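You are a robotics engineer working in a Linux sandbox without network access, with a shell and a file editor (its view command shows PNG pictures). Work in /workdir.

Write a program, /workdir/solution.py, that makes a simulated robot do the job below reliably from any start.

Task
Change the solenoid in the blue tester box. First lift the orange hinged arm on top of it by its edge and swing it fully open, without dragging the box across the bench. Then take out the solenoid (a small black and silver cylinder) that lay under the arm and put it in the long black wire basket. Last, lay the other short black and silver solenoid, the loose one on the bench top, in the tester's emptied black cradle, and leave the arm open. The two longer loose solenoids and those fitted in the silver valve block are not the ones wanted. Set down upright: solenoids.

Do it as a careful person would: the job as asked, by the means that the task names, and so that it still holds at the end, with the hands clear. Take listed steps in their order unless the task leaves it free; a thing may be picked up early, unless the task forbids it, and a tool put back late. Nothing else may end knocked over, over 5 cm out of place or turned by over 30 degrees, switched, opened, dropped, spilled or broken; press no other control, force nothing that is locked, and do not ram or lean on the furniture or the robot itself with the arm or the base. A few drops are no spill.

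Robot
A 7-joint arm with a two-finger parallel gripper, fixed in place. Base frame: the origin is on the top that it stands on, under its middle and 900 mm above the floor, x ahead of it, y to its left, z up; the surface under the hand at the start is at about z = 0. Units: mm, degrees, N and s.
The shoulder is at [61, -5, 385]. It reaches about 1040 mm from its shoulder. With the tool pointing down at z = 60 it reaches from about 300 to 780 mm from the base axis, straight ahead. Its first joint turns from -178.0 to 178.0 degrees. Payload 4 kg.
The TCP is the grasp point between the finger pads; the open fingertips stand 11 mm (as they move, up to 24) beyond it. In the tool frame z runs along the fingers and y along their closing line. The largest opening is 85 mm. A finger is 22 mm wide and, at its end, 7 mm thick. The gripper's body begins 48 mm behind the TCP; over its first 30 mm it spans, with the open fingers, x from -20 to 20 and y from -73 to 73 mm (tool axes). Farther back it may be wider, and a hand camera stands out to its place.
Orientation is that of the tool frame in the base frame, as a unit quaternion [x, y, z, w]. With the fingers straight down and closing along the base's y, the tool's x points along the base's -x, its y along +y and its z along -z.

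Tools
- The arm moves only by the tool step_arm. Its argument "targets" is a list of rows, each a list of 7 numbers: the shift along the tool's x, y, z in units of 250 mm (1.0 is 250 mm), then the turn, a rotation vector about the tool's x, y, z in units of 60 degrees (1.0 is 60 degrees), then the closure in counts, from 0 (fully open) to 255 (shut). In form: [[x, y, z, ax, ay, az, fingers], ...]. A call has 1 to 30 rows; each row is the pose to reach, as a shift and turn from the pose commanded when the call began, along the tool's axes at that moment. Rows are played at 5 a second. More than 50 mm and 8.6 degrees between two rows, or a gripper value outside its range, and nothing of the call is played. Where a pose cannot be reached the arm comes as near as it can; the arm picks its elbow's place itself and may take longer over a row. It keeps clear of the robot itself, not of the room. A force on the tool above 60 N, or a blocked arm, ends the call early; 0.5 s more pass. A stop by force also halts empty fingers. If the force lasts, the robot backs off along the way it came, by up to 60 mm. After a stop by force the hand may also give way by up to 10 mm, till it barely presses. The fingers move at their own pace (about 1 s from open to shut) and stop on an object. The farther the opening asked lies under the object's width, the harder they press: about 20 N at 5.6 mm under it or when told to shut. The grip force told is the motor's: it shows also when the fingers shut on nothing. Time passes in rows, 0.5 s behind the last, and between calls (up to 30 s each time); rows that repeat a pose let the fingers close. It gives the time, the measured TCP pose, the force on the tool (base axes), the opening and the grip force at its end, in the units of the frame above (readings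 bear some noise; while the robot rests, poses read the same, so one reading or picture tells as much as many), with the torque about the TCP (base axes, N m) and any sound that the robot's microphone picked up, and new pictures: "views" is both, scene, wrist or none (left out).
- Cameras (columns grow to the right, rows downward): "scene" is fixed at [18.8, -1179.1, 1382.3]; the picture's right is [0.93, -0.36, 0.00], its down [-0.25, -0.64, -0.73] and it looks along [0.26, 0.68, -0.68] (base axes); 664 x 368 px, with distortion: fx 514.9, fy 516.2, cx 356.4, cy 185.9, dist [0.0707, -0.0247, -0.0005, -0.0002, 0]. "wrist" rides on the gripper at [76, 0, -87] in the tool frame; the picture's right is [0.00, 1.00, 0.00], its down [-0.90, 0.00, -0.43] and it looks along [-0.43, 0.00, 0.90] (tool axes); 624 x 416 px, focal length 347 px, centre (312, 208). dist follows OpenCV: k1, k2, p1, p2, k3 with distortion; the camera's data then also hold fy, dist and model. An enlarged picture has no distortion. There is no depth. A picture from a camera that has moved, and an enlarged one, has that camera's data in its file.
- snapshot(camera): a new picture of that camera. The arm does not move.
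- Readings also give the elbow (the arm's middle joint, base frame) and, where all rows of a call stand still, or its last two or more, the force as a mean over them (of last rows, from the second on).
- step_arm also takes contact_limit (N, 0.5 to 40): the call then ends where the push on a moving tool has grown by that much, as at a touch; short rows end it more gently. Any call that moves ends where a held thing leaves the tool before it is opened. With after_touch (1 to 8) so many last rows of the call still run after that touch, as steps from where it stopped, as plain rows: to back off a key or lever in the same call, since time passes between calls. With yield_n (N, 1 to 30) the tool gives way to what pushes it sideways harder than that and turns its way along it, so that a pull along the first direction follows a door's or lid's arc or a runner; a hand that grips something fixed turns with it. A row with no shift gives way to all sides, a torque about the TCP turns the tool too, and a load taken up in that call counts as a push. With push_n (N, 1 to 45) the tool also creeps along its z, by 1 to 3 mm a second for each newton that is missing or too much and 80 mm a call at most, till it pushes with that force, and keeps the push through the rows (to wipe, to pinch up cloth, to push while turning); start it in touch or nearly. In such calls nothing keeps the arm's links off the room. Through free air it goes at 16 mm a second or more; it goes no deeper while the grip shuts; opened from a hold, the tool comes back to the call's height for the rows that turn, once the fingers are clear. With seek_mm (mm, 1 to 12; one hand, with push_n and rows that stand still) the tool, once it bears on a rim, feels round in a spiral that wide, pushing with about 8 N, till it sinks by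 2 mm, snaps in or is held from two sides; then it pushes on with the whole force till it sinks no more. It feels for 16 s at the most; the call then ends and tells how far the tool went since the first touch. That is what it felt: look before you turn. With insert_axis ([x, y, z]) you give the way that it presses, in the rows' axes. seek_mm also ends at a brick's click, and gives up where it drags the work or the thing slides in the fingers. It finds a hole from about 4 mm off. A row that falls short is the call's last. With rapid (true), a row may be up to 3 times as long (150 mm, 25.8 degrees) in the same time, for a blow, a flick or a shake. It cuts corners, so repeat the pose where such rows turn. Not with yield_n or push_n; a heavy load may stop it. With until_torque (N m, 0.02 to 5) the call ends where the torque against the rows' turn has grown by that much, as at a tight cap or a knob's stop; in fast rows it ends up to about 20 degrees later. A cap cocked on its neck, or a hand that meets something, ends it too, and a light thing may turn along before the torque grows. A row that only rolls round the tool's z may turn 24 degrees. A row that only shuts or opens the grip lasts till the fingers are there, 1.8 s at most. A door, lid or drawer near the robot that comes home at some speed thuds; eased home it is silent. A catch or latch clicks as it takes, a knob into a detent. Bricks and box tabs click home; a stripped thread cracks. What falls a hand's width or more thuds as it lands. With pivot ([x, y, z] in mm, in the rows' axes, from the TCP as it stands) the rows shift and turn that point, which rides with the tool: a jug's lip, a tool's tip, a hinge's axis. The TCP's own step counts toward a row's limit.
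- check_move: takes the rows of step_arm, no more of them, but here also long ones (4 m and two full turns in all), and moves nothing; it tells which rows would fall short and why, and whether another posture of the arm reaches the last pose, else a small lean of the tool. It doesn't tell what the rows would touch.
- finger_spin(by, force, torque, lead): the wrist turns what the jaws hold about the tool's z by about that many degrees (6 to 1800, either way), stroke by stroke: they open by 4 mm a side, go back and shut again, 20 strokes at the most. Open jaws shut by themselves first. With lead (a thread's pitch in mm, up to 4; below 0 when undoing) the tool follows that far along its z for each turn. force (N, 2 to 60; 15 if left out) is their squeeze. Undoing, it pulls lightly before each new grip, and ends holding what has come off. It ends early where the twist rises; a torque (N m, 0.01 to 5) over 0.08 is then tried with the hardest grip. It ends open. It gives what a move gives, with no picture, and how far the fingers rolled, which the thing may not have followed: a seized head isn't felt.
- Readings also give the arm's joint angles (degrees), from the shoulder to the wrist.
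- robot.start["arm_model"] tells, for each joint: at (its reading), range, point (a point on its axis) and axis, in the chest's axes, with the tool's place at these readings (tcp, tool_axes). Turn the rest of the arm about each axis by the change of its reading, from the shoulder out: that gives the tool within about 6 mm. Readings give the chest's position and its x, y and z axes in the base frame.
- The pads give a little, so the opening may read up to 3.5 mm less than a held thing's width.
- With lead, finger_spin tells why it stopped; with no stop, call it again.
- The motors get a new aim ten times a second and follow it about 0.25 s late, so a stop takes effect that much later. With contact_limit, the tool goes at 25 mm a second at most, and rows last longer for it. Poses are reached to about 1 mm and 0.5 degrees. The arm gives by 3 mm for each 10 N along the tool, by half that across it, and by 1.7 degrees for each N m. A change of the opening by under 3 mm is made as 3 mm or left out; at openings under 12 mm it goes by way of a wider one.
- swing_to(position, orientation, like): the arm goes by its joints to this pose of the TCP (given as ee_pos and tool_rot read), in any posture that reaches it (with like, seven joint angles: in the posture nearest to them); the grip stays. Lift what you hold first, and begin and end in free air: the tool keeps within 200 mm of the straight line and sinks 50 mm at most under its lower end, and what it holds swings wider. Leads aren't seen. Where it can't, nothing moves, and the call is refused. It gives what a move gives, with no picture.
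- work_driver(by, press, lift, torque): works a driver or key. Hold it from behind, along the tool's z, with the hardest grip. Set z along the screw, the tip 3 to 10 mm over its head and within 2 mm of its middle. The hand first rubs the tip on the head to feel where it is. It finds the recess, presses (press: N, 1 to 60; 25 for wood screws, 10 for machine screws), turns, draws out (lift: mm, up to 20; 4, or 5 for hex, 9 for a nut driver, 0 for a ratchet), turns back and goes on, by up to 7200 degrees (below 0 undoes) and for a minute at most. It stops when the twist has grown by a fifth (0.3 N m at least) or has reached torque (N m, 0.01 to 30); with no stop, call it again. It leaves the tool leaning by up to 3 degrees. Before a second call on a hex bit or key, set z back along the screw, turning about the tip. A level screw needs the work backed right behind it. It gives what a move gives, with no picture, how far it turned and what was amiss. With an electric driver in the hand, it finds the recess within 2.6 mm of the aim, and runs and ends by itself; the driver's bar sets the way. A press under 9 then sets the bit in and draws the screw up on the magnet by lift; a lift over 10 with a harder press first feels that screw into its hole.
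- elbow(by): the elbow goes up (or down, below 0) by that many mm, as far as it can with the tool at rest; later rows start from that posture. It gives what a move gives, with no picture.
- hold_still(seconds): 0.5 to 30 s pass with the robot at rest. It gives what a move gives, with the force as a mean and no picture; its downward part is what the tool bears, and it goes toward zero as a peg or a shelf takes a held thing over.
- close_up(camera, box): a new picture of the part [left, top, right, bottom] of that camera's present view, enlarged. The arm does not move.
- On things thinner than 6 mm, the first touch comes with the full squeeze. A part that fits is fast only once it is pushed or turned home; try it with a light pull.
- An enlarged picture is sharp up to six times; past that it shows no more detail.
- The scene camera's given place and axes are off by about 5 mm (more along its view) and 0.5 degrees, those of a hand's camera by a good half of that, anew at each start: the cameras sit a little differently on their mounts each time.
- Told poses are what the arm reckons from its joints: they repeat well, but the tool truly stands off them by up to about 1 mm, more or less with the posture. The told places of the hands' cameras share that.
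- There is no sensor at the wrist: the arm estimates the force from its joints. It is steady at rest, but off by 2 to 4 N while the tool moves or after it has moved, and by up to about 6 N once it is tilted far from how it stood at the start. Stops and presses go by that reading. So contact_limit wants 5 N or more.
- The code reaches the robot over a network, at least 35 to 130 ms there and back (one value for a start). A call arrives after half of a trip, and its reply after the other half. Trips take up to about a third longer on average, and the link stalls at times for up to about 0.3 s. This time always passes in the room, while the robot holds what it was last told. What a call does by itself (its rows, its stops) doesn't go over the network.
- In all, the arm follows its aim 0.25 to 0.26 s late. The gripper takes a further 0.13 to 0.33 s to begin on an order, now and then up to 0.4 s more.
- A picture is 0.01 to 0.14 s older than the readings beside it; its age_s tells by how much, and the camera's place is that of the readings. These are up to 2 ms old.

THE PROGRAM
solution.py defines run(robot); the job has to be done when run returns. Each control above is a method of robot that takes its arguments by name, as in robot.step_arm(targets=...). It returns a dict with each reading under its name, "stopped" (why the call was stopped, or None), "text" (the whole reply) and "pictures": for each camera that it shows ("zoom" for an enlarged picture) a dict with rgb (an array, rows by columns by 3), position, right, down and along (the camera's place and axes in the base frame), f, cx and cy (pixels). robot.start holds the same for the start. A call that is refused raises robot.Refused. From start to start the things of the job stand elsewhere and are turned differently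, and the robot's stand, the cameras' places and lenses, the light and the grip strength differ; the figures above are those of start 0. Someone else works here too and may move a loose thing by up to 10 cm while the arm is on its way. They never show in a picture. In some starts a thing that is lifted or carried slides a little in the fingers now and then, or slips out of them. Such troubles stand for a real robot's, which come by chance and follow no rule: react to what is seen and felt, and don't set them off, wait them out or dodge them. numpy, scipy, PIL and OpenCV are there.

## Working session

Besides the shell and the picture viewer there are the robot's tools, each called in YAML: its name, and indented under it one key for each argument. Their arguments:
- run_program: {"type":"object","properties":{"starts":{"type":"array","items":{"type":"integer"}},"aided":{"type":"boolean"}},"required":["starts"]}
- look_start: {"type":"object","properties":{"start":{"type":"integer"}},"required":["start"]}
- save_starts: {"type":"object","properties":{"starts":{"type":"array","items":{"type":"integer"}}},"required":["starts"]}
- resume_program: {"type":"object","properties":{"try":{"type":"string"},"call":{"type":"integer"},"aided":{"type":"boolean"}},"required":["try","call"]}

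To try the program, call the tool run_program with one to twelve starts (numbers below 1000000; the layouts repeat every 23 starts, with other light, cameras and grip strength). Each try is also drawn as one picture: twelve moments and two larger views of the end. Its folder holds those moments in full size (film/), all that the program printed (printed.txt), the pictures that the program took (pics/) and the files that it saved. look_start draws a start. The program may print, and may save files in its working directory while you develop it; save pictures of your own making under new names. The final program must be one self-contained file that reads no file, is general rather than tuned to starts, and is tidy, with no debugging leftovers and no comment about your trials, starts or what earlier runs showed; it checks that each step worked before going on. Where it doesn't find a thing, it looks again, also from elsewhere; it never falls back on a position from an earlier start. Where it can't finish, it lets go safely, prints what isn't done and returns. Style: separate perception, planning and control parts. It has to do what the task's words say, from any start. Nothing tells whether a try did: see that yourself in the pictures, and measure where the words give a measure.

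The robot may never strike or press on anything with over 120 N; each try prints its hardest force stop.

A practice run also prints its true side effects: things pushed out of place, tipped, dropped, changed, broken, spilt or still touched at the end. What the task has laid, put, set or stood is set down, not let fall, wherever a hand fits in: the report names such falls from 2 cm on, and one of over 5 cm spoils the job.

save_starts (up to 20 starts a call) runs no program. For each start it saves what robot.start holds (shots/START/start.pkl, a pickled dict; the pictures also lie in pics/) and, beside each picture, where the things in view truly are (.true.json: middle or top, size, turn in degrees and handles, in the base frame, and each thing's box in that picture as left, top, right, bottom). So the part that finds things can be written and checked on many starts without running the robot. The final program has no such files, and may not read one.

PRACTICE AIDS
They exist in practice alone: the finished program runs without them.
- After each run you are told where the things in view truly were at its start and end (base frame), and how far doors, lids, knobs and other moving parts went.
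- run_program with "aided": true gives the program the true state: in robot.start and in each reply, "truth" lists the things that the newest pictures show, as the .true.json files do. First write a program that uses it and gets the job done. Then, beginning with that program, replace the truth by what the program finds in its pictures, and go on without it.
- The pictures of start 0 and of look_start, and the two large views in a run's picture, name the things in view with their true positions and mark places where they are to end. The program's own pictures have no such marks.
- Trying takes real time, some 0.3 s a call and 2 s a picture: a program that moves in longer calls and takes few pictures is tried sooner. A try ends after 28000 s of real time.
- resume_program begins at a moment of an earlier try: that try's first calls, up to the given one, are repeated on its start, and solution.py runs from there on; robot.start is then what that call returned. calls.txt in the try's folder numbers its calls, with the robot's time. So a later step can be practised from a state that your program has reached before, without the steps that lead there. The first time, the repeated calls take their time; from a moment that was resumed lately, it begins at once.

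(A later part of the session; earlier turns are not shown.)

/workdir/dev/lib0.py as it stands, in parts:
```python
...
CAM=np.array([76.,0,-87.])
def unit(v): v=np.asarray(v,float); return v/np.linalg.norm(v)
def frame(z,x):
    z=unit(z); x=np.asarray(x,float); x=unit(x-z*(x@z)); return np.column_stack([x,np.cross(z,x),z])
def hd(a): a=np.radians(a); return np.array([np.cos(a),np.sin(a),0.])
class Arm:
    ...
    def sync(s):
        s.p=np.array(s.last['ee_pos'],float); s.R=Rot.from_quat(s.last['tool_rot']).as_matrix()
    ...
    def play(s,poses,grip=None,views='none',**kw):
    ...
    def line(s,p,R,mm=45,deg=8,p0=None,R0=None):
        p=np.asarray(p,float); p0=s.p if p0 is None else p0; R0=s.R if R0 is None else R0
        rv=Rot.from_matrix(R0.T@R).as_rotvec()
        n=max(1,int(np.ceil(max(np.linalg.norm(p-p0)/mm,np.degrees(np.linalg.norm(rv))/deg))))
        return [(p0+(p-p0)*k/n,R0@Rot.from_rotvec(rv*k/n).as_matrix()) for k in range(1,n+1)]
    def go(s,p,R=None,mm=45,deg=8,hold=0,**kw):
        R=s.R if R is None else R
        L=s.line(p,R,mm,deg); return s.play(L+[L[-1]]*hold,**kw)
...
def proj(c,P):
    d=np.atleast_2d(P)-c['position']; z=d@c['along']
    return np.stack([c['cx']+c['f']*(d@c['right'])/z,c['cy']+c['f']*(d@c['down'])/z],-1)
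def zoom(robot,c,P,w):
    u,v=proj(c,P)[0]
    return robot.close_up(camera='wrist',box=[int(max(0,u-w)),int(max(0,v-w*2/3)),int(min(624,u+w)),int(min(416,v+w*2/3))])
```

```bash
cd /workdir/dev; cat > kin0.py <<'E'
class Kin:
    def __init__(s,start):
        m=start['arm_model']; s.q0=np.array(m['at']); s.lim=np.array(m['range'])
        o=np.array(start['chest position']); A=np.array(start['chest axes']).T
        s.pt=np.array(m['point'])@A.T+o; s.ax=np.array(m['axis'])@A.T; s.ax/=np.linalg.norm(s.ax,axis=1)[:,None]
        s.tcp=A@np.array(m['tcp'])+o; s.R0=Rot.from_matrix(A@np.array(m['tool_axes']).T).as_matrix()
    def fk(s,q):
        Rs=Rot.from_rotvec(s.ax*np.radians(np.asarray(q)-s.q0)[:,None]).as_matrix()
        R=np.eye(3); t=np.zeros(3); P=np.empty((7,3)); W=np.empty((7,3))
        for i in range(7):
            P[i]=R@s.pt[i]+t; W[i]=R@s.ax[i]
            t=t+R@(s.pt[i]-Rs[i]@s.pt[i]); R=R@Rs[i]
        return R@s.tcp+t,R@s.R0,P,W
    def ik(s,p,R,q,it=60,margin=3,null=0.15):
        q=np.array(q,float); lo=s.lim[:,0]+margin; hi=s.lim[:,1]-margin
        for k in range(it):
            pp,RR,P,W=s.fk(q)
            e=np.r_[(p-pp)/300,Rot.from_matrix(R@RR.T).as_rotvec()]
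            if np.linalg.norm(e)<3e-4 and k>8: break
            J=np.vstack([np.cross(W,pp-P).T/300,W.T])
            Ji=J.T@np.linalg.inv(J@J.T+1e-3*np.eye(6))
            d=Ji@e
            if k<it//2:
                g=np.zeros(7); g[2]=-np.radians(q[2])*null; d+=g-Ji@(J@g)
            d*=min(1,0.4/max(np.abs(d).max(),1e-9))
            q=np.clip(q+np.degrees(d),lo,hi)
        return q,np.linalg.norm(e)*300
    def solve(s,p,R):
        w=p-R[:,2]*309.5; az=np.degrees(np.arctan2(w[1],w[0]-60)); best=None
        for q7 in (0,110,-110):
            q,e=s.ik(p,R,[az,25,0,85,0,70,q7])
            if best is None or e<best[1]-0.5: best=(q,e)
        return best
def swing(a,K,p,R,views='none'):
    q,e=K.solve(np.asarray(p,float),R); print('ik',np.round(q),round(e,1))
    o=a.r.swing_to(position=list(map(float,p)),orientation=list(map(float,Rot.from_matrix(R).as_quat())),like=list(map(float,q)))
    a.last=o; a.sync(); print(o['joint angles'],o['ee_pos'],o['time_s']); return o
CT=np.column_stack([[0,1,0],[-.9025,0,-.4308],[-.4308,0,.9025]])
def campose(target,along,dist,up):
    along=unit(along); right=unit(np.cross(along,up)); down=np.cross(along,right)
    R=Rot.from_matrix(np.column_stack([right,down,along])@CT.T).as_matrix()
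    return np.asarray(target)-along*dist-R@CAM,R
def szoom(robot,cs,P,w):
    p=proj(cs,P)[0]; h=w*368/664
    x=np.clip(p[0],w,664-w); y=np.clip(p[1],h,368-h)
    return robot.close_up(camera='scene',box=[int(x-w),int(y-h),int(x+w),int(y+h)])
E
cat > e2.py <<'E'
def run(robot):
    a=Arm(robot); T=a.T; K=Kin(robot.start); cs=robot.start['pictures']['scene']
    c=np.array(T['tester cradle']['top']); yaw=T['tester cradle']['yaw']
    u=hd(yaw); v=hd(yaw+90); Z=np.array([0,0,1.])
    tgt=c+Z*25+v*15
    szoom(robot,cs,tgt,55)
    b=np.array(T['mesh basket']['top']); szoom(robot,cs,b+Z*70,130)
    s=np.array(T['lock-up solenoid']['centre']); sy=T['lock-up solenoid']['yaw']
    # hand survey: side views before the scene camera
    P=np.array([520,-420,230.]); d=unit((cs['position']-P-Z*80)); 
    z=unit(-Z+d*(Z@d)); r=np.cross(d,z)
    z=-Z; r=unit(np.cross(d,z)); dh=np.cross(z,r)
    print(d,r,dh)
    swing(a,K,P,frame(z,r if r[0]>0 else -r))
    a.play([(a.p,a.R)]*6,grip=180)
    szoom(robot,cs,P+Z*100,170)
    swing(a,K,P,frame(z,dh if dh[1]<0 else -dh))
    szoom(robot,cs,P+Z*100,170)
    a.play([(a.p,a.R)]*6,grip=0)
    for ang in (sy+90,sy):
        swing(a,K,s+Z*120,frame(-Z,hd(ang)))
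        o=a.go(s+Z*50,hold=1,views='wrist'); zoom(robot,o['pictures']['wrist'],s,90)
        a.go(s+Z*150)
    swing(a,K,[520,-100,300],frame(-Z,hd(-45)))
    p,R=campose(tgt,-Z*0.75+v*0.0-u*0.66,250,Z); swing(a,K,p,R)
    o=robot.snapshot(camera='wrist'); zoom(robot,o['pictures']['wrist'],tgt,110)
    swing(a,K,b+[-150,0,350],frame(unit(-Z+hd(0)*.4),hd(0)))
    o=robot.snapshot(camera='wrist')
E
cat lib0.py kin0.py e2.py > ../solution.py
```

```text
(no output)
```

run_program:
  starts: [4]
  aided: true

```text
start 4: the program crashed; ended at 41 s after 18 calls; force stops 0; side effects: none; picture: runs/004_start4/film.png
truly, at the start (base frame, mm): probe arm middle [597.0, 74.0, 115.0], turned to 0.1 degrees (shut -9.0, open 106.0); spare solenoid middle [586.0, 51.0, 94.0], turned -45.0 degrees; mesh basket top [916.0, -106.0, 5.0], turned -30.0 degrees; lock-up solenoid middle [294.0, -270.0, 16.0], turned -81.0 degrees; tester cradle top [580.0, 57.0, 79.0], turned -45.0 degrees; solenoid tester middle [580.0, 57.0, 60.0], turned -45.0 degrees; tester on key middle [551.0, -29.0, 35.0], slid to -0.0 (shut 0.0, open 2.0); test key middle [579.0, -57.0, 35.0], slid to -0.0 (shut 0.0, open 2.0); steel parts dish middle [509.0, -170.0, 21.0], turned -45.0 degrees
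truly, at the end (base frame, mm): probe arm middle [597.0, 74.0, 115.0], turned to 0.1 degrees (shut -9.0, open 106.0); spare solenoid middle [586.0, 51.0, 94.0], turned -45.0 degrees; mesh basket top [916.0, -106.0, 5.0], turned -30.0 degrees; lock-up solenoid middle [338.0, -191.0, 16.0], turned -78.0 degrees; tester cradle top [580.0, 57.0, 79.0], turned -45.0 degrees; solenoid tester middle [580.0, 57.0, 60.0], turned -45.0 degrees; test key middle [579.0, -57.0, 35.0], slid to -0.0 (shut 0.0, open 2.0); tester on key middle [551.0, -29.0, 35.0], slid to -0.0 (shut 0.0, open 2.0); steel parts dish middle [509.0, -170.0, 21.0], turned -45.0 degrees; servo cover middle [410.0, -85.0, 6.0], turned -45.0 degrees; funnel middle [311.0, 14.0, 63.0], turned -45.0 degrees; valve body bolt middle [779.0, -300.0, 4.0], turned 175.0 degrees; bath heat key middle [351.0, 224.0, 45.0], slid to -0.0 (shut 0.0, open 2.0); valve body bolt middle [773.0, -314.0, 4.0], turned 178.0 degrees; spacer sleeve middle [730.0, -364.0, 4.0], turned -45.0 degrees
truly, parts that move: probe arm turns from -9 (shut) to 106 (open) degrees: 0.1 at the start, 0.1 to 0.1 on the way, 0.1 at the end; tester on key slides from 0 (shut) to 2 (open) mm: -0 at the start, -0 to -0 on the way, -0 at the end; test key slides from 0 (shut) to 2 (open) mm: -0 at the start, -0 to -0 on the way, -0 at the end; pliers handle turns from 0 (shut) to 24 (open) degrees: -0 at the start, -0 to -0 on the way, -0 at the end; bath heat key slides from 0 (shut) to 2 (open) mm: -0 at the start, -0 to -0 on the way, -0 at the end
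[ 0.19018808 -0.69519305  0.6932064 ] [ 0.96455573  0.26387922 -0.        ] [ 0.26387922 -0.96455573  0.        ]
ik [-46.  52.  -7.  59.   6.  70.  54.] 0.0
[-45.7, 51.6, -7.6, 58.8, 6.6, 70.0, 53.8] [520.0, -420.2, 229.8] 11.6
ik [-41.  51.   4.  59.  -3.  70. -30.] 0.0
[-40.3, 51.0, 5.1, 59.4, -4.1, 69.7, -29.7] [519.6, -419.6, 230.6] 19.7
ik [-54.  34.  -7. 123.  10.  23.  49.] 0.0
[-54.3, 34.1, -7.1, 123.1, 10.6, 23.2, 47.7] [294.2, -269.9, 136.0] 27.5
ik [-47.  34.   3. 123.  -5.  23. -27.] 0.0
[-46.4, 33.7, 4.2, 123.3, -6.3, 23.3, -25.3] [294.2, -269.9, 136.1] 35.1
ik [-10.  27.   4.  91.  -2.  62. -31.] 0.0
[-10.6, 27.4, 2.7, 90.9, -1.3, 61.7, -31.6] [520.6, -99.5, 300.4] 40.4
ik [ -20.  111.   13.    5.  -61.  114. -172.] 350.4
Traceback (most recent call last):
  File "solution.py", line 122, in run
    p,R=campose(tgt,-Z*0.75+v*0.0-u*0.66,250,Z); swing(a,K,p,R)
                                                 ~~~~~^^^^^^^^^
  File "solution.py", line 87, in swing
    o=a.r.swing_to(position=list(map(float,p)),orientation=list(map(float,Rot.from_matrix(R).as_quat())),like=list(map(float,q)))
Refused: it found no way there; nothing moved
```

```bash
cd /workdir; ls runs/004_start4/pics/*.png; cat runs/004_start4/calls.txt; python3 - <<'E'
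import cv2,glob,numpy as np
f=sorted(glob.glob('/workdir/runs/004_start4/pics/*zoom.png'))
ims=[cv2.imread(x) for x in f]; print([i.shape for i in ims])
ims=[cv2.copyMakeBorder(i,0,416-i.shape[0],0,664-i.shape[1],0) for i in ims]
cv2.imwrite('/workdir/m.png',np.vstack([np.hstack(ims[i:i+2]) for i in range(0,6,2)]))
E
```

```text
runs/004_start4/pics/000_scene.png
runs/004_start4/pics/000_wrist.png
runs/004_start4/pics/001_zoom.png
runs/004_start4/pics/002_zoom.png
runs/004_start4/pics/006_zoom.png
runs/004_start4/pics/009_zoom.png
runs/004_start4/pics/013_wrist.png
runs/004_start4/pics/014_zoom.png
runs/004_start4/pics/018_wrist.png
runs/004_start4/pics/019_zoom.png
1 0.1 s close_up
2 0.3 s close_up
3 11.6 s swing_to
4 14.5 s step_arm
5 14.6 s close_up
6 19.7 s swing_to
7 19.9 s close_up
8 22.7 s step_arm
9 27.5 s swing_to
10 28.7 s step_arm
11 29.1 s close_up
12 30.4 s step_arm
13 35.1 s swing_to
14 36.3 s step_arm
15 36.5 s close_up
16 37.8 s step_arm
17 40.4 s swing_to
[(370, 664, 3), (370, 664, 3), (370, 664, 3), (370, 664, 3), (416, 624, 3), (416, 624, 3)]
```

View /workdir/m.png

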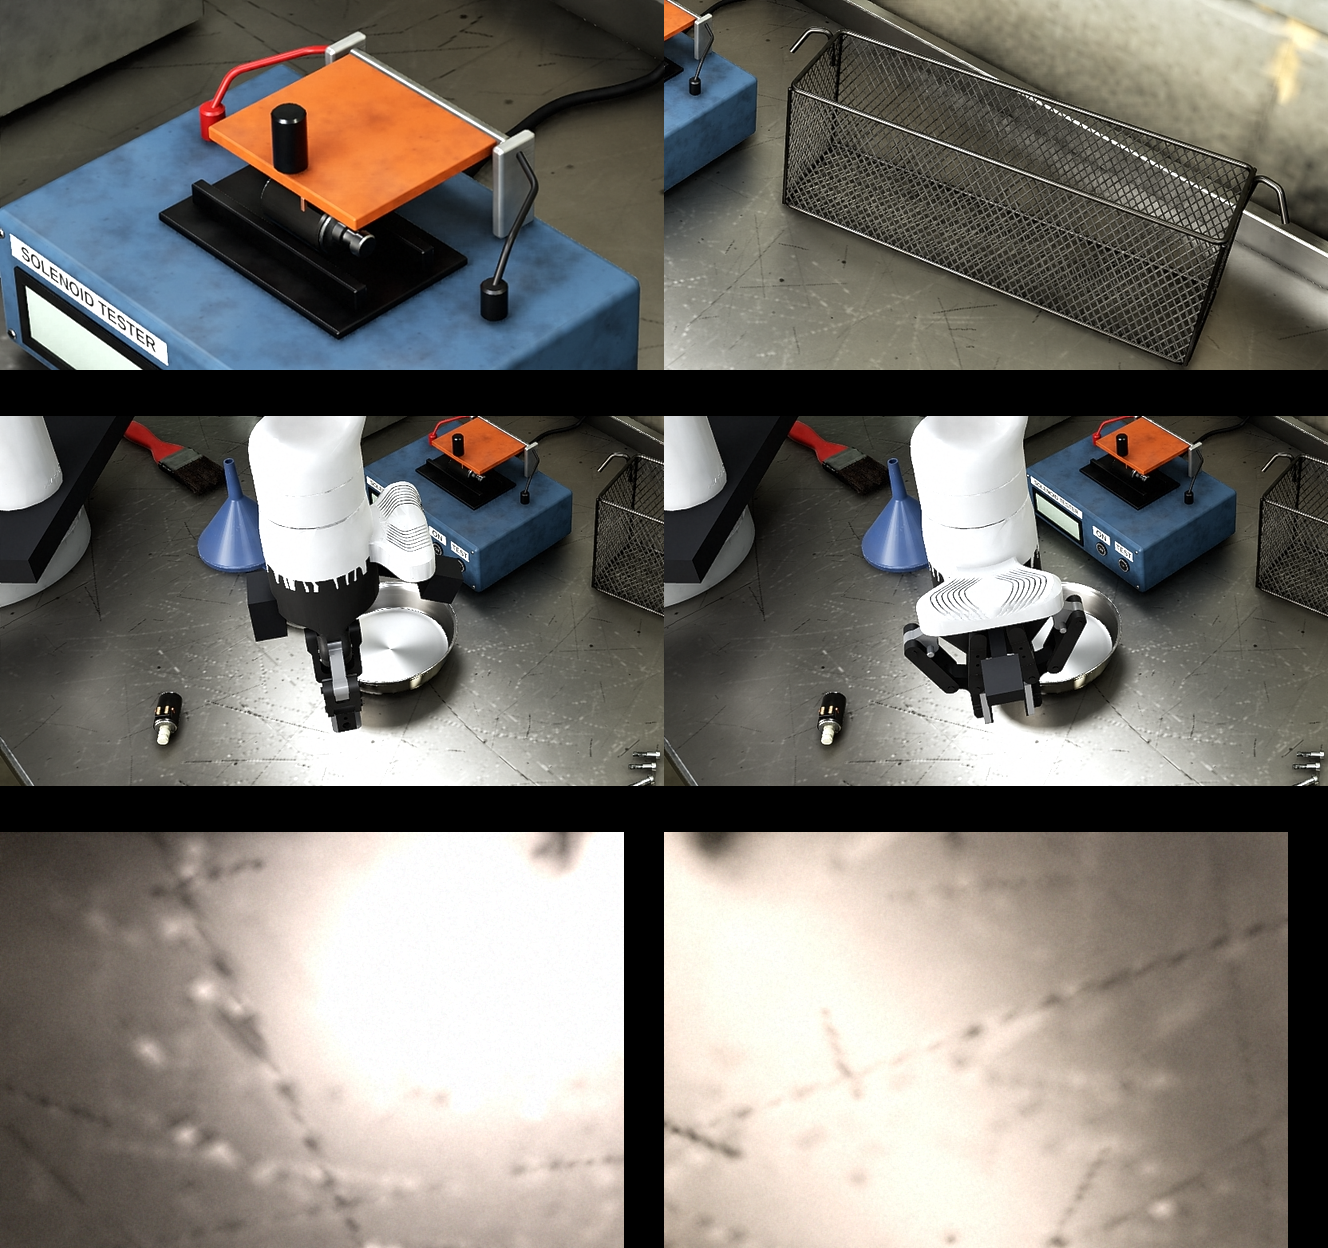

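```bash
cd /workdir/dev; cat > util.py <<'E'
import json, cv2, numpy as np
def load(path):
    c=json.load(open(path.replace('.png','.json')))
    for k in ('position','right','down','along'): c[k]=np.array(c[k])
    c['rgb']=cv2.imread(path)[:,:,::-1].copy(); return c
def proj(c,P):
    d=np.atleast_2d(P)-c['position']; z=d@c['along']
    return np.stack([c['cx']+c['f']*(d@c['right'])/z,c['cy']+c['f']*(d@c['down'])/z],-1)
def ray(c,u,v): return c['along']+c['right']*(u-c['cx'])/c['f']+c['down']*(v-c['cy'])/c['f']
def onz(c,u,v,z):
    r=ray(c,u,v); return c['position']+r*(z-c['position'][2])/r[2]
def hd(a): a=np.radians(a); return np.array([np.cos(a),np.sin(a),0.])
E
python3 - <<'E'
from util import *
from scipy.optimize import least_squares
c=load('/workdir/runs/004_start4/pics/002_zoom.png'); print({k:v for k,v in c.items() if k!='rgb'})
cv2.imwrite('/workdir/m.png',cv2.resize(c['rgb'][:,:,::-1],None,fx=2,fy=2,interpolation=cv2.INTER_CUBIC))
pts={(-1,-1,0):(785,204),(1,-1,0):(1188,362),(-1,-1,1):(791,88),(1,-1,1):(1226,244),(-1,1,1):(838,31),(1,1,1):(1254,170)}
def f(x):
    r=[]
    for k,p in pts.items():
        P=np.array([x[0],x[1],0])+hd(x[2])*k[0]*x[3]/2+hd(x[2]+90)*k[1]*x[4]/2+np.array([0,0,2+k[2]*x[5]])
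        r+=list(proj(c,P)[0]-(np.array(p)-[664,0]))
    return r
s=least_squares(f,[916,-106,-30,350,90,130]); print(s.x,s.fun.round(1))
c=load('/workdir/runs/004_start4/pics/001_zoom.png')
cv2.imwrite('/workdir/m2.png',cv2.resize(c['rgb'][:,:,::-1],None,fx=2,fy=2,interpolation=cv2.INTER_CUBIC))
E
```

```text
{'position': array([ 663.6, -944.9,  833.4]), 'right': array([1.    , 0.0072, 0.    ]), 'down': array([ 0.0042, -0.5861, -0.8102]), 'along': array([-0.0059,  0.8102, -0.5861]), 'f': 1331.9, 'cx': 32.3, 'cy': 41.0, 'age_s': 0.075}
[918.02867289 -98.15580355 -30.42716555 363.22807248  94.96044991
 132.63054137] [-0.7 -1.  -0.5  0.7 -0.7  0.2  0.2 -1.1  1.1  1.7  0.6 -0.3]
```

View /workdir/m2.png

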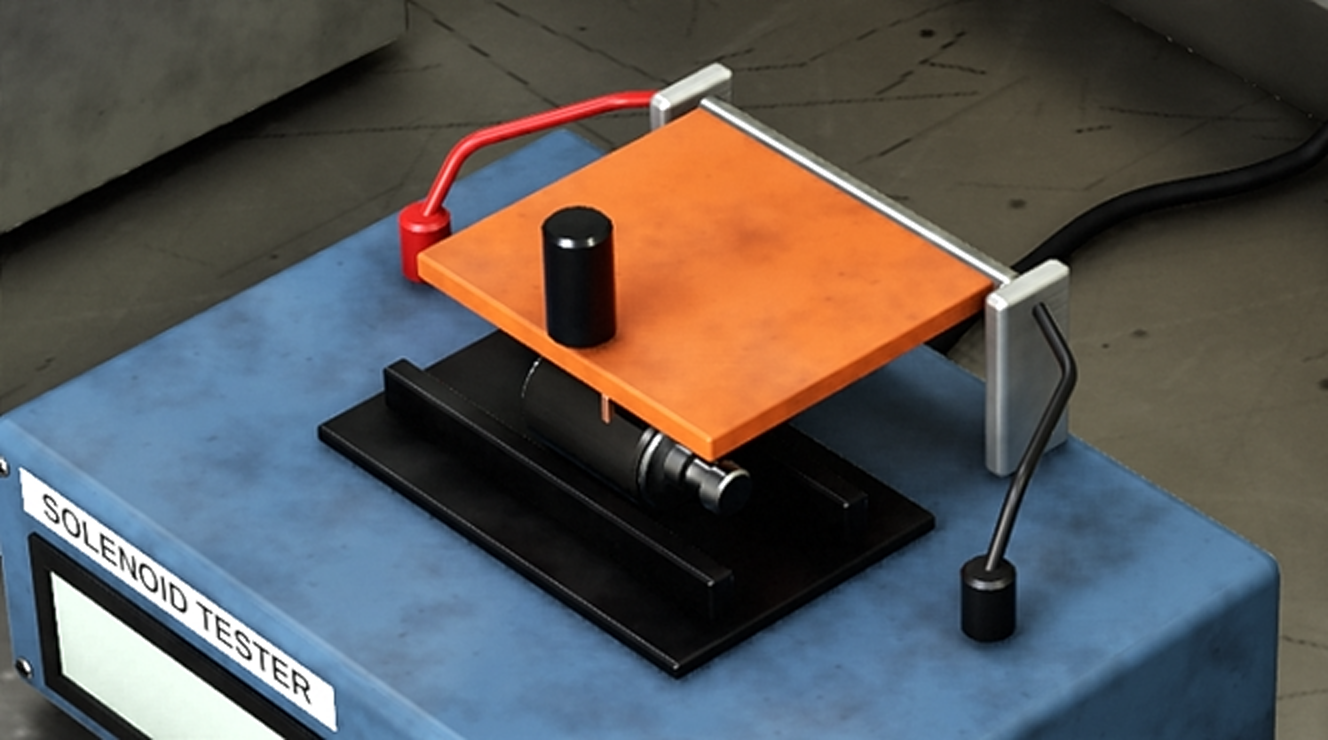

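```bash
cd /workdir/dev; python3 - <<'E'
from util import *
from scipy.optimize import least_squares
c=load('/workdir/runs/004_start4/pics/001_zoom.png')
w=load('/workdir/runs/003_start4/pics/002_zoom.png')
w2=load('/workdir/runs/003_start4/pics/005_zoom.png')
O=np.array([579.8,56.6,0]); U=hd(-45); V=hd(45); Z=np.array([0,0,1.])
loc=lambda P: np.round([(P-O)@U,(P-O)@V,P[2]],1)
for n,p,z in [('plate FL',(119,89),116),('plate FR',(472,89),116),('plate BL',(119,397),116),('plate BR',(472,397),116),('base FL',(107,36),79),('base FR',(488,37),79),('base BL',(107,276),79),('rail',(118,80),88),('rail',(476,81),88),('knob',(294,103),140),('knob l',(264,103),140),('post',(84,372),119),('post',(104,372),119),('rod',(300,405),116),('red',(598,222),90)]:
    print(n,loc(onz(w,*p,z)))
for n,p,z in [('plate R',(462,54),116),('base',(579,78),79),('rail',(514,70),88),('rail',(497,67),88),('plate B',(43,320),116)]:
    print('w2',n,loc(onz(w2,*p,z)))
h=lambda p:((p[0]-.5)/2,(p[1]-.5)/2)
d=onz(c,*h((713,444)),116)-(O+U*44-V*13+Z*116); print(d)
c['position']=c['position']-d
for n,p,z in [('plate FL',(419,256),116),('plate FR',(713,444),116),('plate FR low',(713,460),110),('plate BL',(697,108),116),('base FL',(319,428),79),('base FR',(677,668),79),('base FR low',(677,679),75),('base BR',(935,515),79),('rail FR top',(712,587),88),('rail FR top back',(733,574),88),('rail FR low',(712,617),79),('rail B',(845,507),88),('rail B',(866,495),88),('rail L',(385,370),88),('knob top',(577,222),140),('knob foot',(582,333),116),('pin',(605,420),100),('tip',(735,492),91),('post top',(1000,300),119),('post foot',(998,475),75),('box FL',(0,425),75),('box BR',(1277,565),75)]:
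    print('s',n,loc(onz(c,*h(p),z)))
E
```

```text
plate FL [ 49.  -14.9 116. ]
plate FR [-39.8 -15.  116. ]
plate BL [ 48.9  62.6 116. ]
plate BR [-39.9  62.5 116. ]
base FL [ 59.7 -34.6  79. ]
base FR [-50.5 -34.5  79. ]
base BL [59.6 34.8 79. ]
rail [ 54.7 -20.7  88. ]
rail [-45.5 -20.6  88. ]
knob [  4.6  -8.9 140. ]
knob l [ 11.4  -8.9 140. ]
post [ 57.   55.8 119. ]
post [ 52.   55.8 119. ]
rod [  3.4  64.5 116. ]
red [-79.2  18.8  90. ]
w2 plate R [ 43.5 -11.8 116. ]
w2 base [ 54.3 -31.4  79. ]
w2 rail [ 49.6 -16.9  88. ]
w2 rail [ 49.2 -12.4  88. ]
w2 plate B [-45.6  64.9 116. ]
[ 0.02651592 11.53325205  0.        ]
s plate FL [-45.1 -12.  116. ]
s plate FR [ 44. -13. 116.]
s plate FR low [ 41.8 -11.2 110. ]
s plate BL [-45.9  64.8 116. ]
s base FL [-54.5 -33.5  79. ]
s base FR [ 55.6 -34.4  79. ]
s base FR low [ 54.3 -33.4  75. ]
s base BR [55.3 35.7 79. ]
s rail FR top [ 50.1 -19.9  88. ]
s rail FR top back [ 49.9 -14.1  88. ]
s rail FR low [ 48.4 -18.7  79. ]
s rail B [49.5 16.6 88. ]
s rail B [49.5 22.3 88. ]
s rail L [-50.6 -18.5  88. ]
s knob top [ -4.8  -3.8 140. ]
s knob foot [ -1.8  -6.4 116. ]
s pin [  6.6  -8.5 100. ]
s tip [33.4  1.7 91. ]
s post top [ 51.5  57.8 119. ]
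s post foot [50.8 58.  75. ]
s box FL [-105.8  -76.4   75. ]
s box BR [111.4  76.6  75. ]
```

```bash
cd /workdir/dev; cat > e3.py <<'E'
def ext(g): return 11+np.sqrt(57.15**2-(37-(85-g)/2)**2)-43.6
def run(robot):
    a=Arm(robot); T=a.T; K=Kin(robot.start); cs=robot.start['pictures']['scene']
    c=np.array(T['tester cradle']['top']); yaw=T['tester cradle']['yaw']
    u=hd(yaw); v=hd(yaw+90); Z=np.array([0,0,1.])
    tgt=c+Z*25+v*15
    # hand survey
    P=np.array([430,-330,330.]); d=unit((cs['position']-P))
    z=unit(-Z+d*(Z@d)); r=np.cross(d,z)
    P=P+z*90
    swing(a,K,P,frame(z,r if r[0]>0 else -r))
    for g in (0,50,100,150,200,225,255,100):
        o=a.play([(a.p,a.R)]*6,grip=g); print(g,o['grip_width'],o['grasp_force'])
    print('POSE',o['ee_pos'],o['tool_rot'])
    szoom(robot,cs,P-z*90,170)
    o=a.go(P,frame(z,d),hold=1); print('POSE',o['ee_pos'],o['tool_rot'])
    szoom(robot,cs,P-z*90,170)
    o=a.play([(a.p,a.R)]*6,grip=180); print('POSE',o['ee_pos'],o['tool_rot'],o['grip_width'])
    szoom(robot,cs,P-z*90,170)
    o=a.play([(a.p,a.R)]*6,grip=135); g=o['grip_width']; print(g)
    hinge=c*[1,1,0]+v*65+Z*113+u*30
    def pose(al,th,d=11,gap=0):
        al,th=np.radians([al,th])
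        z=np.sin(th)*v-np.cos(th)*Z; n=np.cos(th)*v+np.sin(th)*Z
        E=hinge-78*(np.cos(al)*v-np.sin(al)*Z)-3*(np.sin(al)*v+np.cos(al)*Z)
        return E+z*(d-ext(g))+n*(g/2-gap),frame(z,u)
    p,R=pose(0,35,-40,3); swing(a,K,p+Z*60,R)
    a.go(*pose(0,35,-20,3)); o=a.go(*pose(0,35,11,3),mm=8,hold=1,views='wrist'); print(o['force'],T['probe arm']['now'],o['joint angles'])
    szoom(robot,cs,tgt,75)
    th=lambda al: np.interp(al,[0,40,106],[35,35,-5])
    for a0,a1 in ((0,20),(20,45),(45,70),(70,88),(88,96),(96,100),(100,104)):
        L=[pose(al,th(al)) for al in np.linspace(a0,a1,7)]
        o=a.play(L+L[-1:]*2,views='wrist'); print(a1,o['force'],T['probe arm']['now'],T['solenoid tester']['centre'],o.get('sound'))
        if a1==45:
            szoom(robot,cs,tgt,75)
            o=a.go(*pose(35,th(45)),mm=4,hold=3,views='wrist'); print('back',o['force'],T['probe arm']['now'])
    szoom(robot,cs,tgt,75)
    o=a.go(a.p-a.R[:,2]*60,views='wrist',hold=1); print(o['force'],T['probe arm']['now'])
    a.play([(a.p,a.R)]*6,grip=0)
    o=a.go(c+Z*130-v*10,frame(-Z,u),views='wrist',hold=1); zoom(robot,o['pictures']['wrist'],c+Z*15,90)
    szoom(robot,cs,tgt,55)
    a.go(c+Z*230-v*100,frame(-Z,u),views='scene')
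    s=np.array(T['lock-up solenoid']['centre'])
    swing(a,K,s+Z*180,frame(-Z,hd(-45)))
    o=a.play([(a.p,a.R)],views='both')
    s=np.array(T['lock-up solenoid']['centre']); sy=T['lock-up solenoid']['yaw']
    for ang in (sy+90,sy):
        o=a.go(s+Z*60,frame(-Z,hd(ang)),hold=1,views='wrist'); zoom(robot,o['pictures']['wrist'],s,100)
E
cat lib0.py kin0.py e3.py > ../solution.py
```

```text
(no output)
```

run_program:
  starts: [4]
  aided: true

```text
start 4: the program ran to its end; ended at 80 s after 41 calls; force stops 0; side effects: none; picture: runs/005_start4/film.png
truly, at the start (base frame, mm): probe arm middle [597.0, 74.0, 115.0], turned to 0.1 degrees (shut -9.0, open 106.0); spare solenoid middle [586.0, 51.0, 94.0], turned -45.0 degrees; mesh basket top [916.0, -106.0, 5.0], turned -30.0 degrees; lock-up solenoid middle [294.0, -270.0, 16.0], turned -81.0 degrees; tester cradle top [580.0, 57.0, 79.0], turned -45.0 degrees; solenoid tester middle [580.0, 57.0, 60.0], turned -45.0 degrees; tester on key middle [551.0, -29.0, 35.0], slid to -0.0 (shut 0.0, open 2.0); test key middle [579.0, -57.0, 35.0], slid to -0.0 (shut 0.0, open 2.0); steel parts dish middle [509.0, -170.0, 21.0], turned -45.0 degrees
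truly, at the end (base frame, mm): probe arm middle [635.0, 112.0, 152.0], turned to 106.0 degrees (shut -9.0, open 106.0); spare solenoid middle [586.0, 51.0, 95.0], turned -45.0 degrees; mesh basket top [916.0, -106.0, 5.0], turned -30.0 degrees; lock-up solenoid middle [294.0, -270.0, 16.0], turned -81.0 degrees; tester cradle top [580.0, 57.0, 79.0], turned -45.0 degrees; solenoid tester middle [580.0, 57.0, 60.0], turned -45.0 degrees; servo cover middle [410.0, -85.0, 6.0], turned -45.0 degrees; steel parts dish middle [509.0, -170.0, 21.0], turned -45.0 degrees; funnel middle [311.0, 14.0, 63.0], turned -45.0 degrees; tester on key middle [551.0, -29.0, 35.0], slid to -0.0 (shut 0.0, open 2.0); test key middle [579.0, -57.0, 35.0], slid to -0.0 (shut 0.0, open 2.0)
truly, parts that move: probe arm turns from -9 (shut) to 106 (open) degrees: 0.1 at the start, 0.1 to 106 on the way, 106 at the end; tester on key slides from 0 (shut) to 2 (open) mm: -0 at the start, -0 to -0 on the way, -0 at the end; test key slides from 0 (shut) to 2 (open) mm: -0 at the start, -0 to -0 on the way, -0 at the end; bath heat key slides from 0 (shut) to 2 (open) mm: -0 at the start, -0 to -0 on the way, -0 at the end; bath start key slides from 0 (shut) to 2 (open) mm: -0 at the start, -0 to -0 on the way, -0 at the end
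ik [-17.  28.  21. 116.  64.  13.  -6.] 0.1
[-17.1, 28.4, 21.3, 116.6, 64.2, 12.1, -6.4] [449.3, -381.4, 258.4] 8.3
0 85.3 0.0
50 68.4 0.1
100 52.5 0.0
150 35.1 0.0
200 18.5 0.1
225 10.4 0.0
255 0.0 29.2
100 51.5 0.1
POSE [449.3, -381.3, 258.3] [0.931, 0.172, 0.059, 0.316]
POSE [449.5, -381.2, 258.0] [0.779, -0.54, 0.263, 0.181]
POSE [449.6, -381.0, 258.9] [0.779, -0.539, 0.263, 0.181] 24.7
39.5
ik [-28.  34. -16. 112. -53.  27.  17.] 0.1
[-27.2, 33.6, -15.1, 111.7, -52.9, 27.7, 17.1] [576.3, 10.5, 230.5] 40.1
[1.1, 1.0, 0.7] 0.1 [-33.2, 51.6, -30.3, 111.2, -64.4, 7.8, 34.9]
20 [2.8, 0.8, -1.3] 20.5 [580.0, 57.0, 60.0] None
45 [1.5, 0.8, -1.8] 44.6 [580.0, 57.0, 60.0] None
back [1.4, 2.0, -0.4] 34.6
70 [1.7, 1.6, 0.1] 69.2 [580.0, 57.0, 60.0] None
88 [1.8, 1.9, 1.6] 88.6 [580.0, 57.0, 60.0] None
96 [1.2, 2.2, 0.3] 97.0 [580.0, 57.0, 60.0] None
100 [1.8, 1.0, 0.6] 106.0 [580.0, 57.0, 60.0] None
104 [1.4, 2.2, 0.9] 106.0 [580.0, 57.0, 60.0] None
[1.9, 2.3, 0.8] 106.0
ik [-50.  25.  -1. 120.   1.  34.   4.] 0.0
[-48.8, 25.3, 0.7, 120.4, -0.6, 34.3, 4.8] [294.2, -270.0, 195.9] 73.6
```

```bash
cd /workdir; cat > dev/mont.py <<'E'
import cv2,glob,numpy as np,sys,os
def mont(files,out,cols=2,scale=1.0):
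    ims=[]
    for f in files:
        i=cv2.imread(f); cv2.putText(i,f.split('/')[-3].split('_')[-1]+' '+os.path.basename(f)[:-4],(4,14),0,0.5,(0,255,255),1); ims.append(i)
    H=max(i.shape[0] for i in ims); W=max(i.shape[1] for i in ims)
    ims=[cv2.copyMakeBorder(i,0,H-i.shape[0],0,W-i.shape[1],0) for i in ims]
    while len(ims)%cols: ims.append(np.zeros_like(ims[0]))
    m=np.vstack([np.hstack(ims[i:i+cols]) for i in range(0,len(ims),cols)])
    if scale!=1: m=cv2.resize(m,None,fx=scale,fy=scale,interpolation=cv2.INTER_AREA)
    cv2.imwrite(out,m)
if __name__=='__main__': mont(sys.argv[3:],'/workdir/m.png',int(sys.argv[1]),float(sys.argv[2]))
E
ls runs/005_start4/pics/*zoom.png; python3 dev/mont.py 2 1 runs/005_start4/pics/*zoom.png
```

```text
runs/005_start4/pics/013_zoom.png
runs/005_start4/pics/016_zoom.png
runs/005_start4/pics/019_zoom.png
runs/005_start4/pics/025_zoom.png
runs/005_start4/pics/029_zoom.png
runs/005_start4/pics/038_zoom.png
runs/005_start4/pics/043_zoom.png
runs/005_start4/pics/044_zoom.png
runs/005_start4/pics/049_zoom.png
runs/005_start4/pics/052_zoom.png
```

View /workdir/m.png

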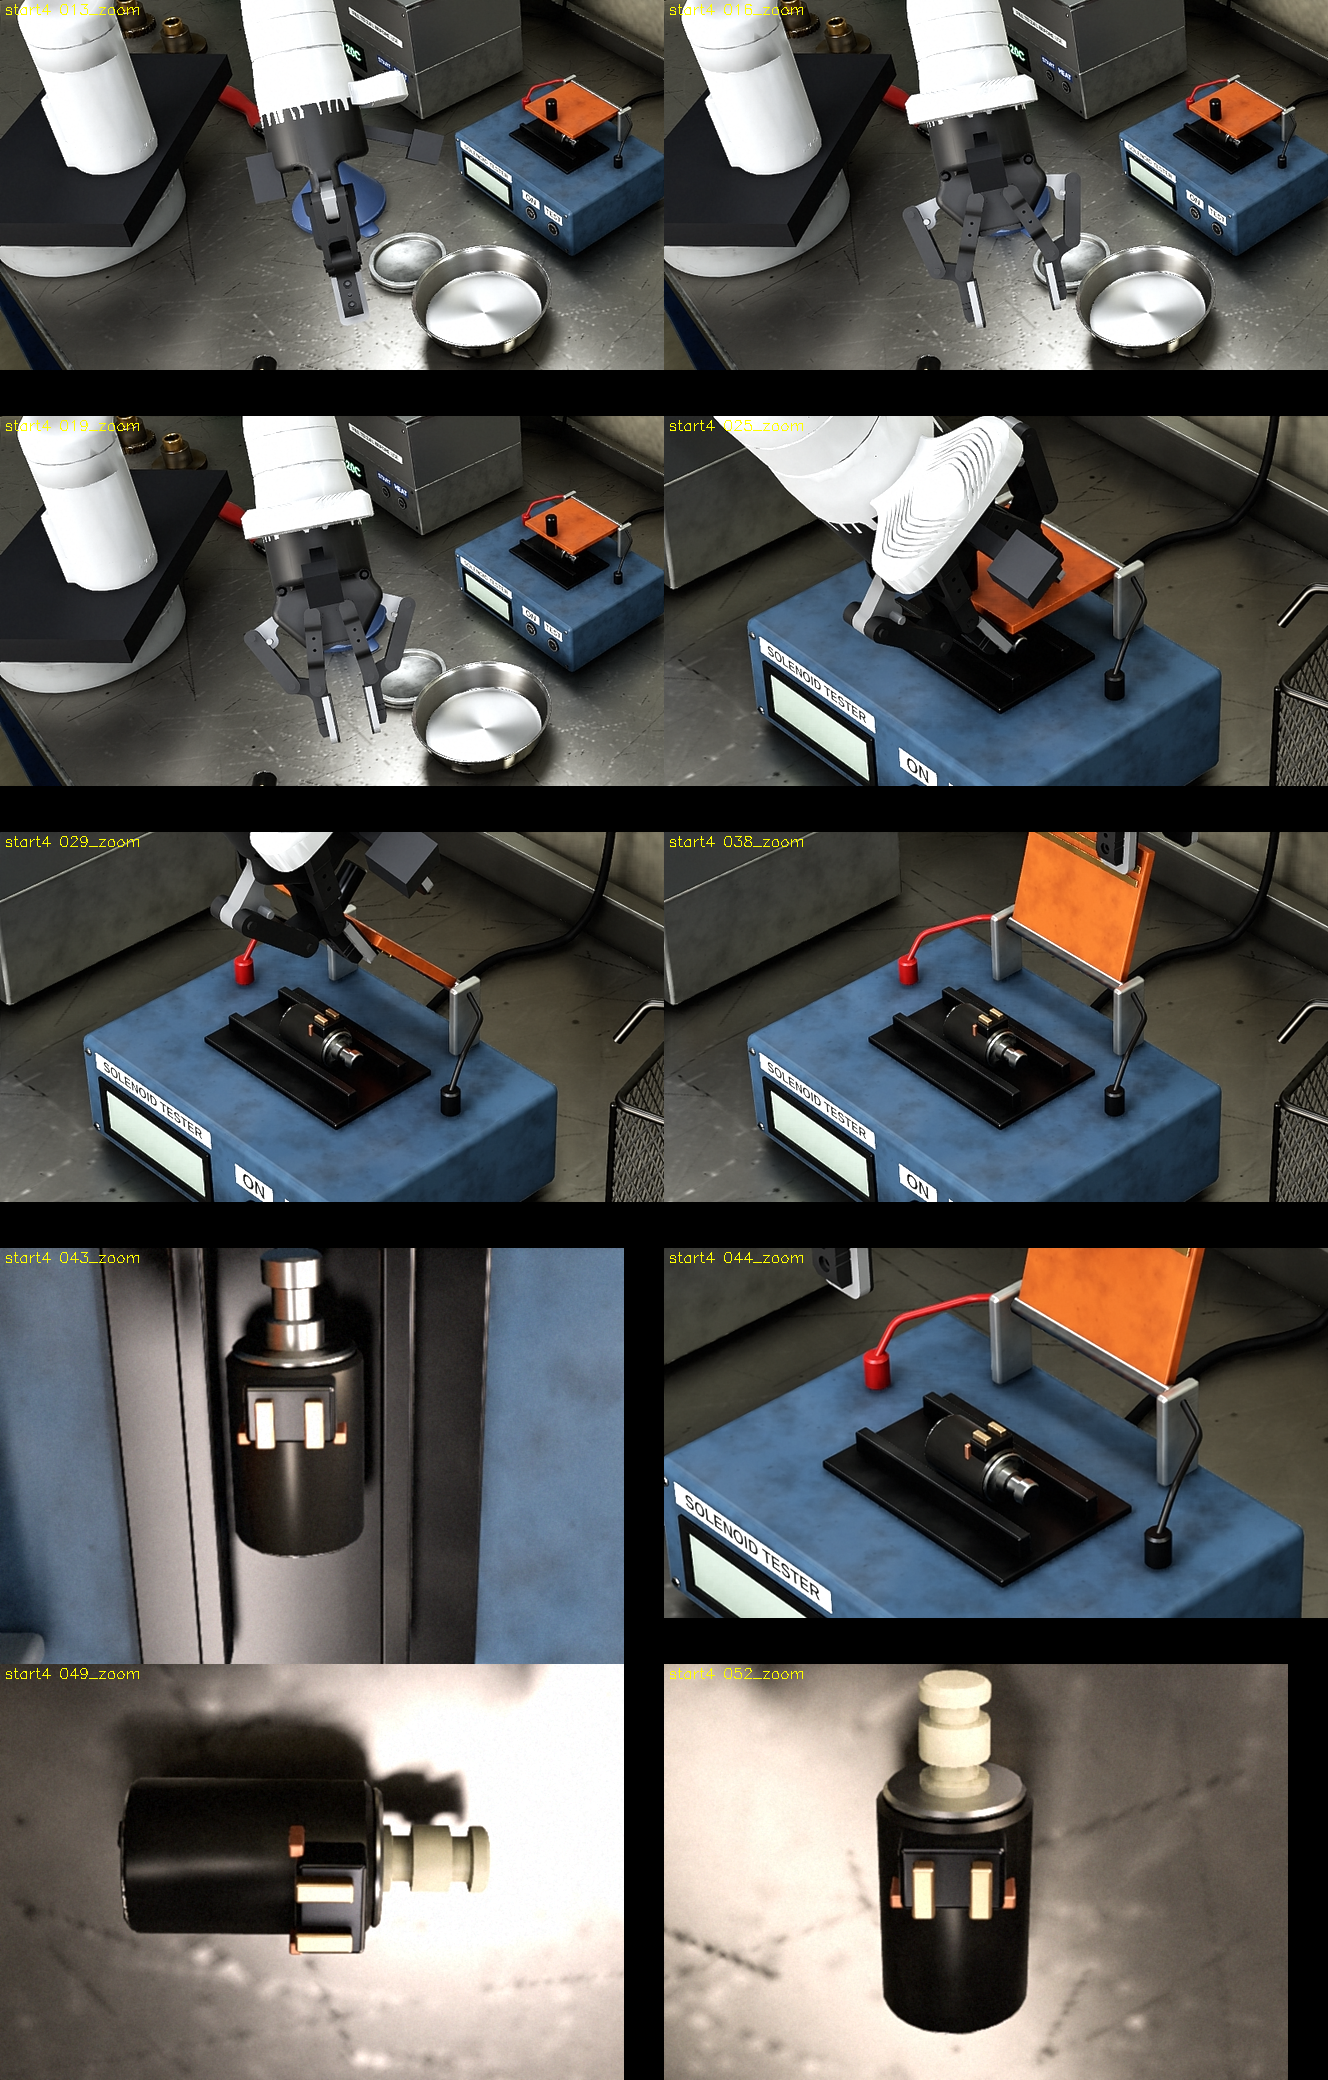

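```bash
cd /workdir/dev; python3 - <<'E'
from util import *
from scipy.spatial.transform import Rotation as Rot
outs=[]
for f,p,q,ax,off in [('013',[449.3,-381.3,258.3],[0.931,0.172,0.059,0.316],0,0),('019',[449.6,-381.0,258.9],[0.779,-0.539,0.263,0.181],1,0),('016',[449.6,-381.0,258.9],[0.779,-0.539,0.263,0.181],1,0)]:
    c=load(f'/workdir/runs/005_start4/pics/{f}_zoom.png'); R=Rot.from_quat(q).as_matrix()
    c['position']=c['position']-np.array([0,11.5,0])
    S=3
    A,B=np.meshgrid(np.arange(-80*S,110*S)/S if ax==0 else np.arange(-80*S,80*S)/S,np.arange(-200*S,40*S)/S)
    P=np.array(p)+A[...,None]*R[:,ax]+B[...,None]*R[:,2]
    uv=proj(c,P.reshape(-1,3)).reshape(*A.shape,2).astype(np.float32)
    im=cv2.remap((255*(c['rgb'][:,:,::-1]/255.)**.6).astype(np.uint8),uv[...,0],uv[...,1],cv2.INTER_CUBIC)
    for x in range(-80,110,20):
        cv2.line(im,((x+80)*S,0),((x+80)*S,9999),(0,255,0) if x else (0,0,255),1); cv2.putText(im,str(x),((x+80)*S+2,12),0,.4,(0,255,255))
    for z in range(-200,40,20):
        cv2.line(im,(0,(z+200)*S),(9999,(z+200)*S),(0,255,0) if z else (0,0,255),1); cv2.putText(im,str(z),(2,(z+200)*S-2),0,.4,(0,255,255))
    outs.append(im)
cv2.imwrite('/workdir/m.png',np.hstack(outs))
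E
```

```text
(no output)
```

View /workdir/m.png

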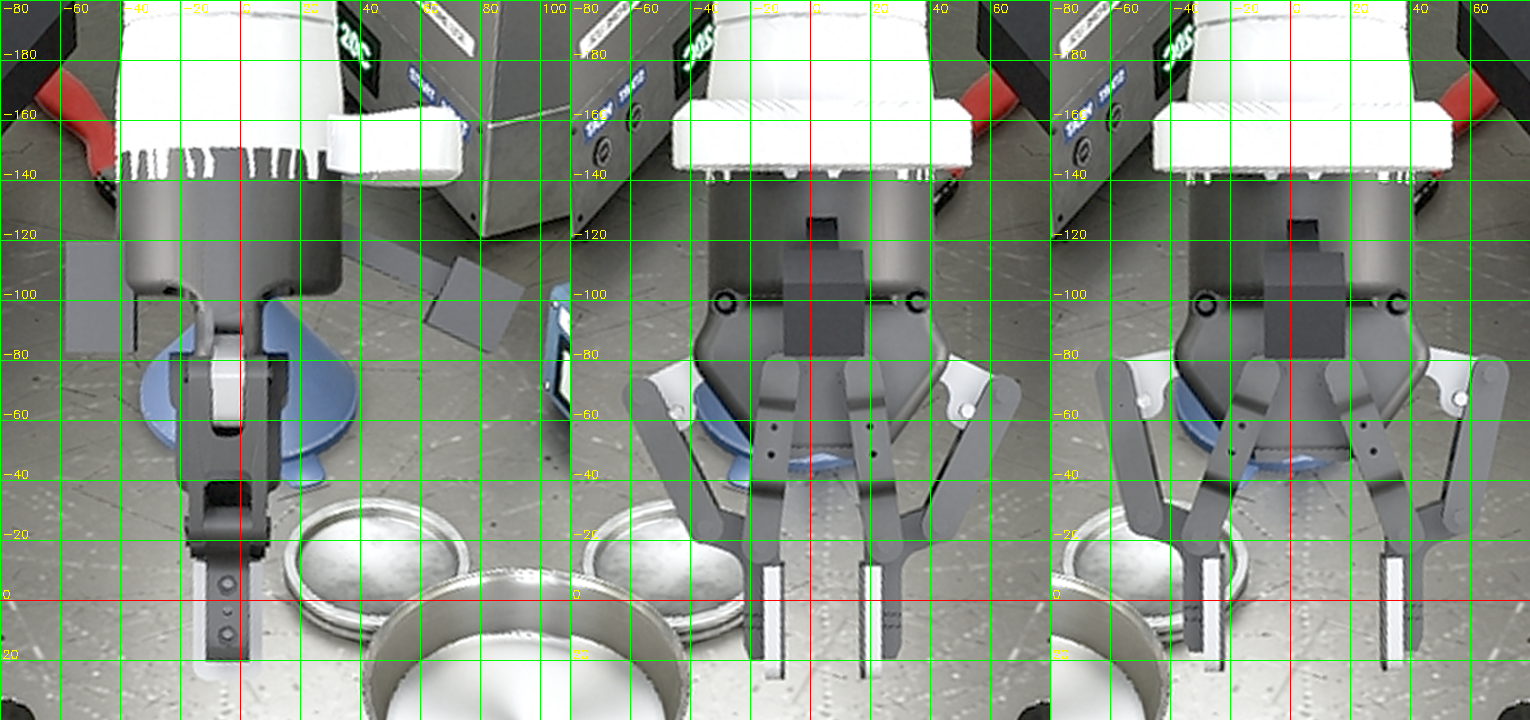

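```bash
cd /workdir/dev; cat >> kin0.py <<'E'
Z=np.array([0,0,1.])
def ext(g): return 11+np.sqrt(57.15**2-(37-(85-g)/2)**2)-43.6
def cnt(g): return int(np.clip(round((85.3-g)/0.335),0,255))
def open_arm(a,K):
    T=a.T; c=np.array(T['tester cradle']['top']); yaw=T['tester cradle']['yaw']; u=hd(yaw); v=hd(yaw+90); g=40
    hinge=c*[1,1,0]+v*65+Z*113+u*30
    def pose(al,th,d=11,gap=0):
        al,th=np.radians([al,th])
        z=np.sin(th)*v-np.cos(th)*Z; n=np.cos(th)*v+np.sin(th)*Z
        E=hinge-78*(np.cos(al)*v-np.sin(al)*Z)-3*(np.sin(al)*v+np.cos(al)*Z)
        return E+z*(d-ext(g))+n*(g/2-gap),frame(z,u)
    p,R=pose(0,35,-40,3); swing(a,K,p+Z*60,R)
    a.go(*pose(0,35,-20,3),grip=cnt(g),hold=4); a.go(*pose(0,35,11,3),mm=8,hold=1)
    th=lambda al: np.interp(al,[0,40,106],[35,35,-5])
    L=[pose(al,th(al)) for al in np.linspace(0,103,27)]
    a.play(L+L[-1:]*2); a.go(a.p-a.R[:,2]*60)
    return c,u,v
def rot(ax,d): return Rot.from_rotvec(unit(ax)*d,degrees=True).as_matrix()
E
cat > e4.py <<'E'
def run(robot):
    a=Arm(robot); T=a.T; K=Kin(robot.start); cs=robot.start['pictures']['scene']
    c,u,v=open_arm(a,K)
    N='spare solenoid'
    def pick(mode,depth):
        s=np.array(T[N]['centre']); y=T[N]['yaw']; ax=hd(y); g=24 if mode=='side' else 51
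        s[2]=T[N]['foot_top_z'][0]+12
        if mode=='side': s=s-ax*8; x=ax
        else: x=hd(y+90)
        if x@s<0: x=-x
        R=frame(-Z,x); p=s+Z*(ext(g)-depth)
        a.go(p+Z*60,R,grip=cnt(g+16),hold=3); a.go(p,mm=15,hold=1)
        o=a.play([(a.p,a.R)]*5,grip=cnt(g-10)); print('grip',o['grip_width'],o['grasp_force'],o['force'])
        o=a.go(p+Z*60,mm=20,views='wrist'); print('lifted',o['grip_width'],T[N])
        return R,ax,ext(g)-depth,g
    def put(P,R,ax,off,g,roll=0,pitch=0,h=0):
        D=rot(np.cross(ax,Z),pitch)@rot(ax,roll); R2=D@R
        p=P+Z*(12+h)-R2[:,2]*off
        a.go(p+Z*40,R2); o=a.go(p,mm=10,hold=2); f=o['force']
        a.play([(a.p,a.R)]*4,grip=cnt(g+16)); a.go(p-R2[:,2]*40,hold=4); o=a.go(P+Z*90,R,views='wrist')
        print('PUT',g,'roll',roll,'pitch',pitch,'h',h,f,'->',np.array(T[N]['centre'])-P,T[N]['yaw'],T[N]['tilt'],T[N]['foot_top_z'])
    P=np.array([470,-380,0.])
    G=pick('end',8); a.go(a.p+Z*60); a.go(P+Z*200)
    put(P,*G,h=1)
    for mode,kw in [('end',dict(roll=6,h=1)),('end',dict(h=15)),('end',dict(pitch=20,h=9)),('end',dict(pitch=35,h=15)),('end',dict(pitch=-35,h=15)),('side',dict(h=30)),('side',dict(roll=12,h=1)),('side',dict(roll=22,h=1)),('side',dict(roll=35,h=3))]:
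        if T[N]['tilt']>40: break
        G=pick(mode,7); put(P,*G,**kw)
E
cat lib0.py kin0.py e4.py > ../solution.py
```

```text
(no output)
```

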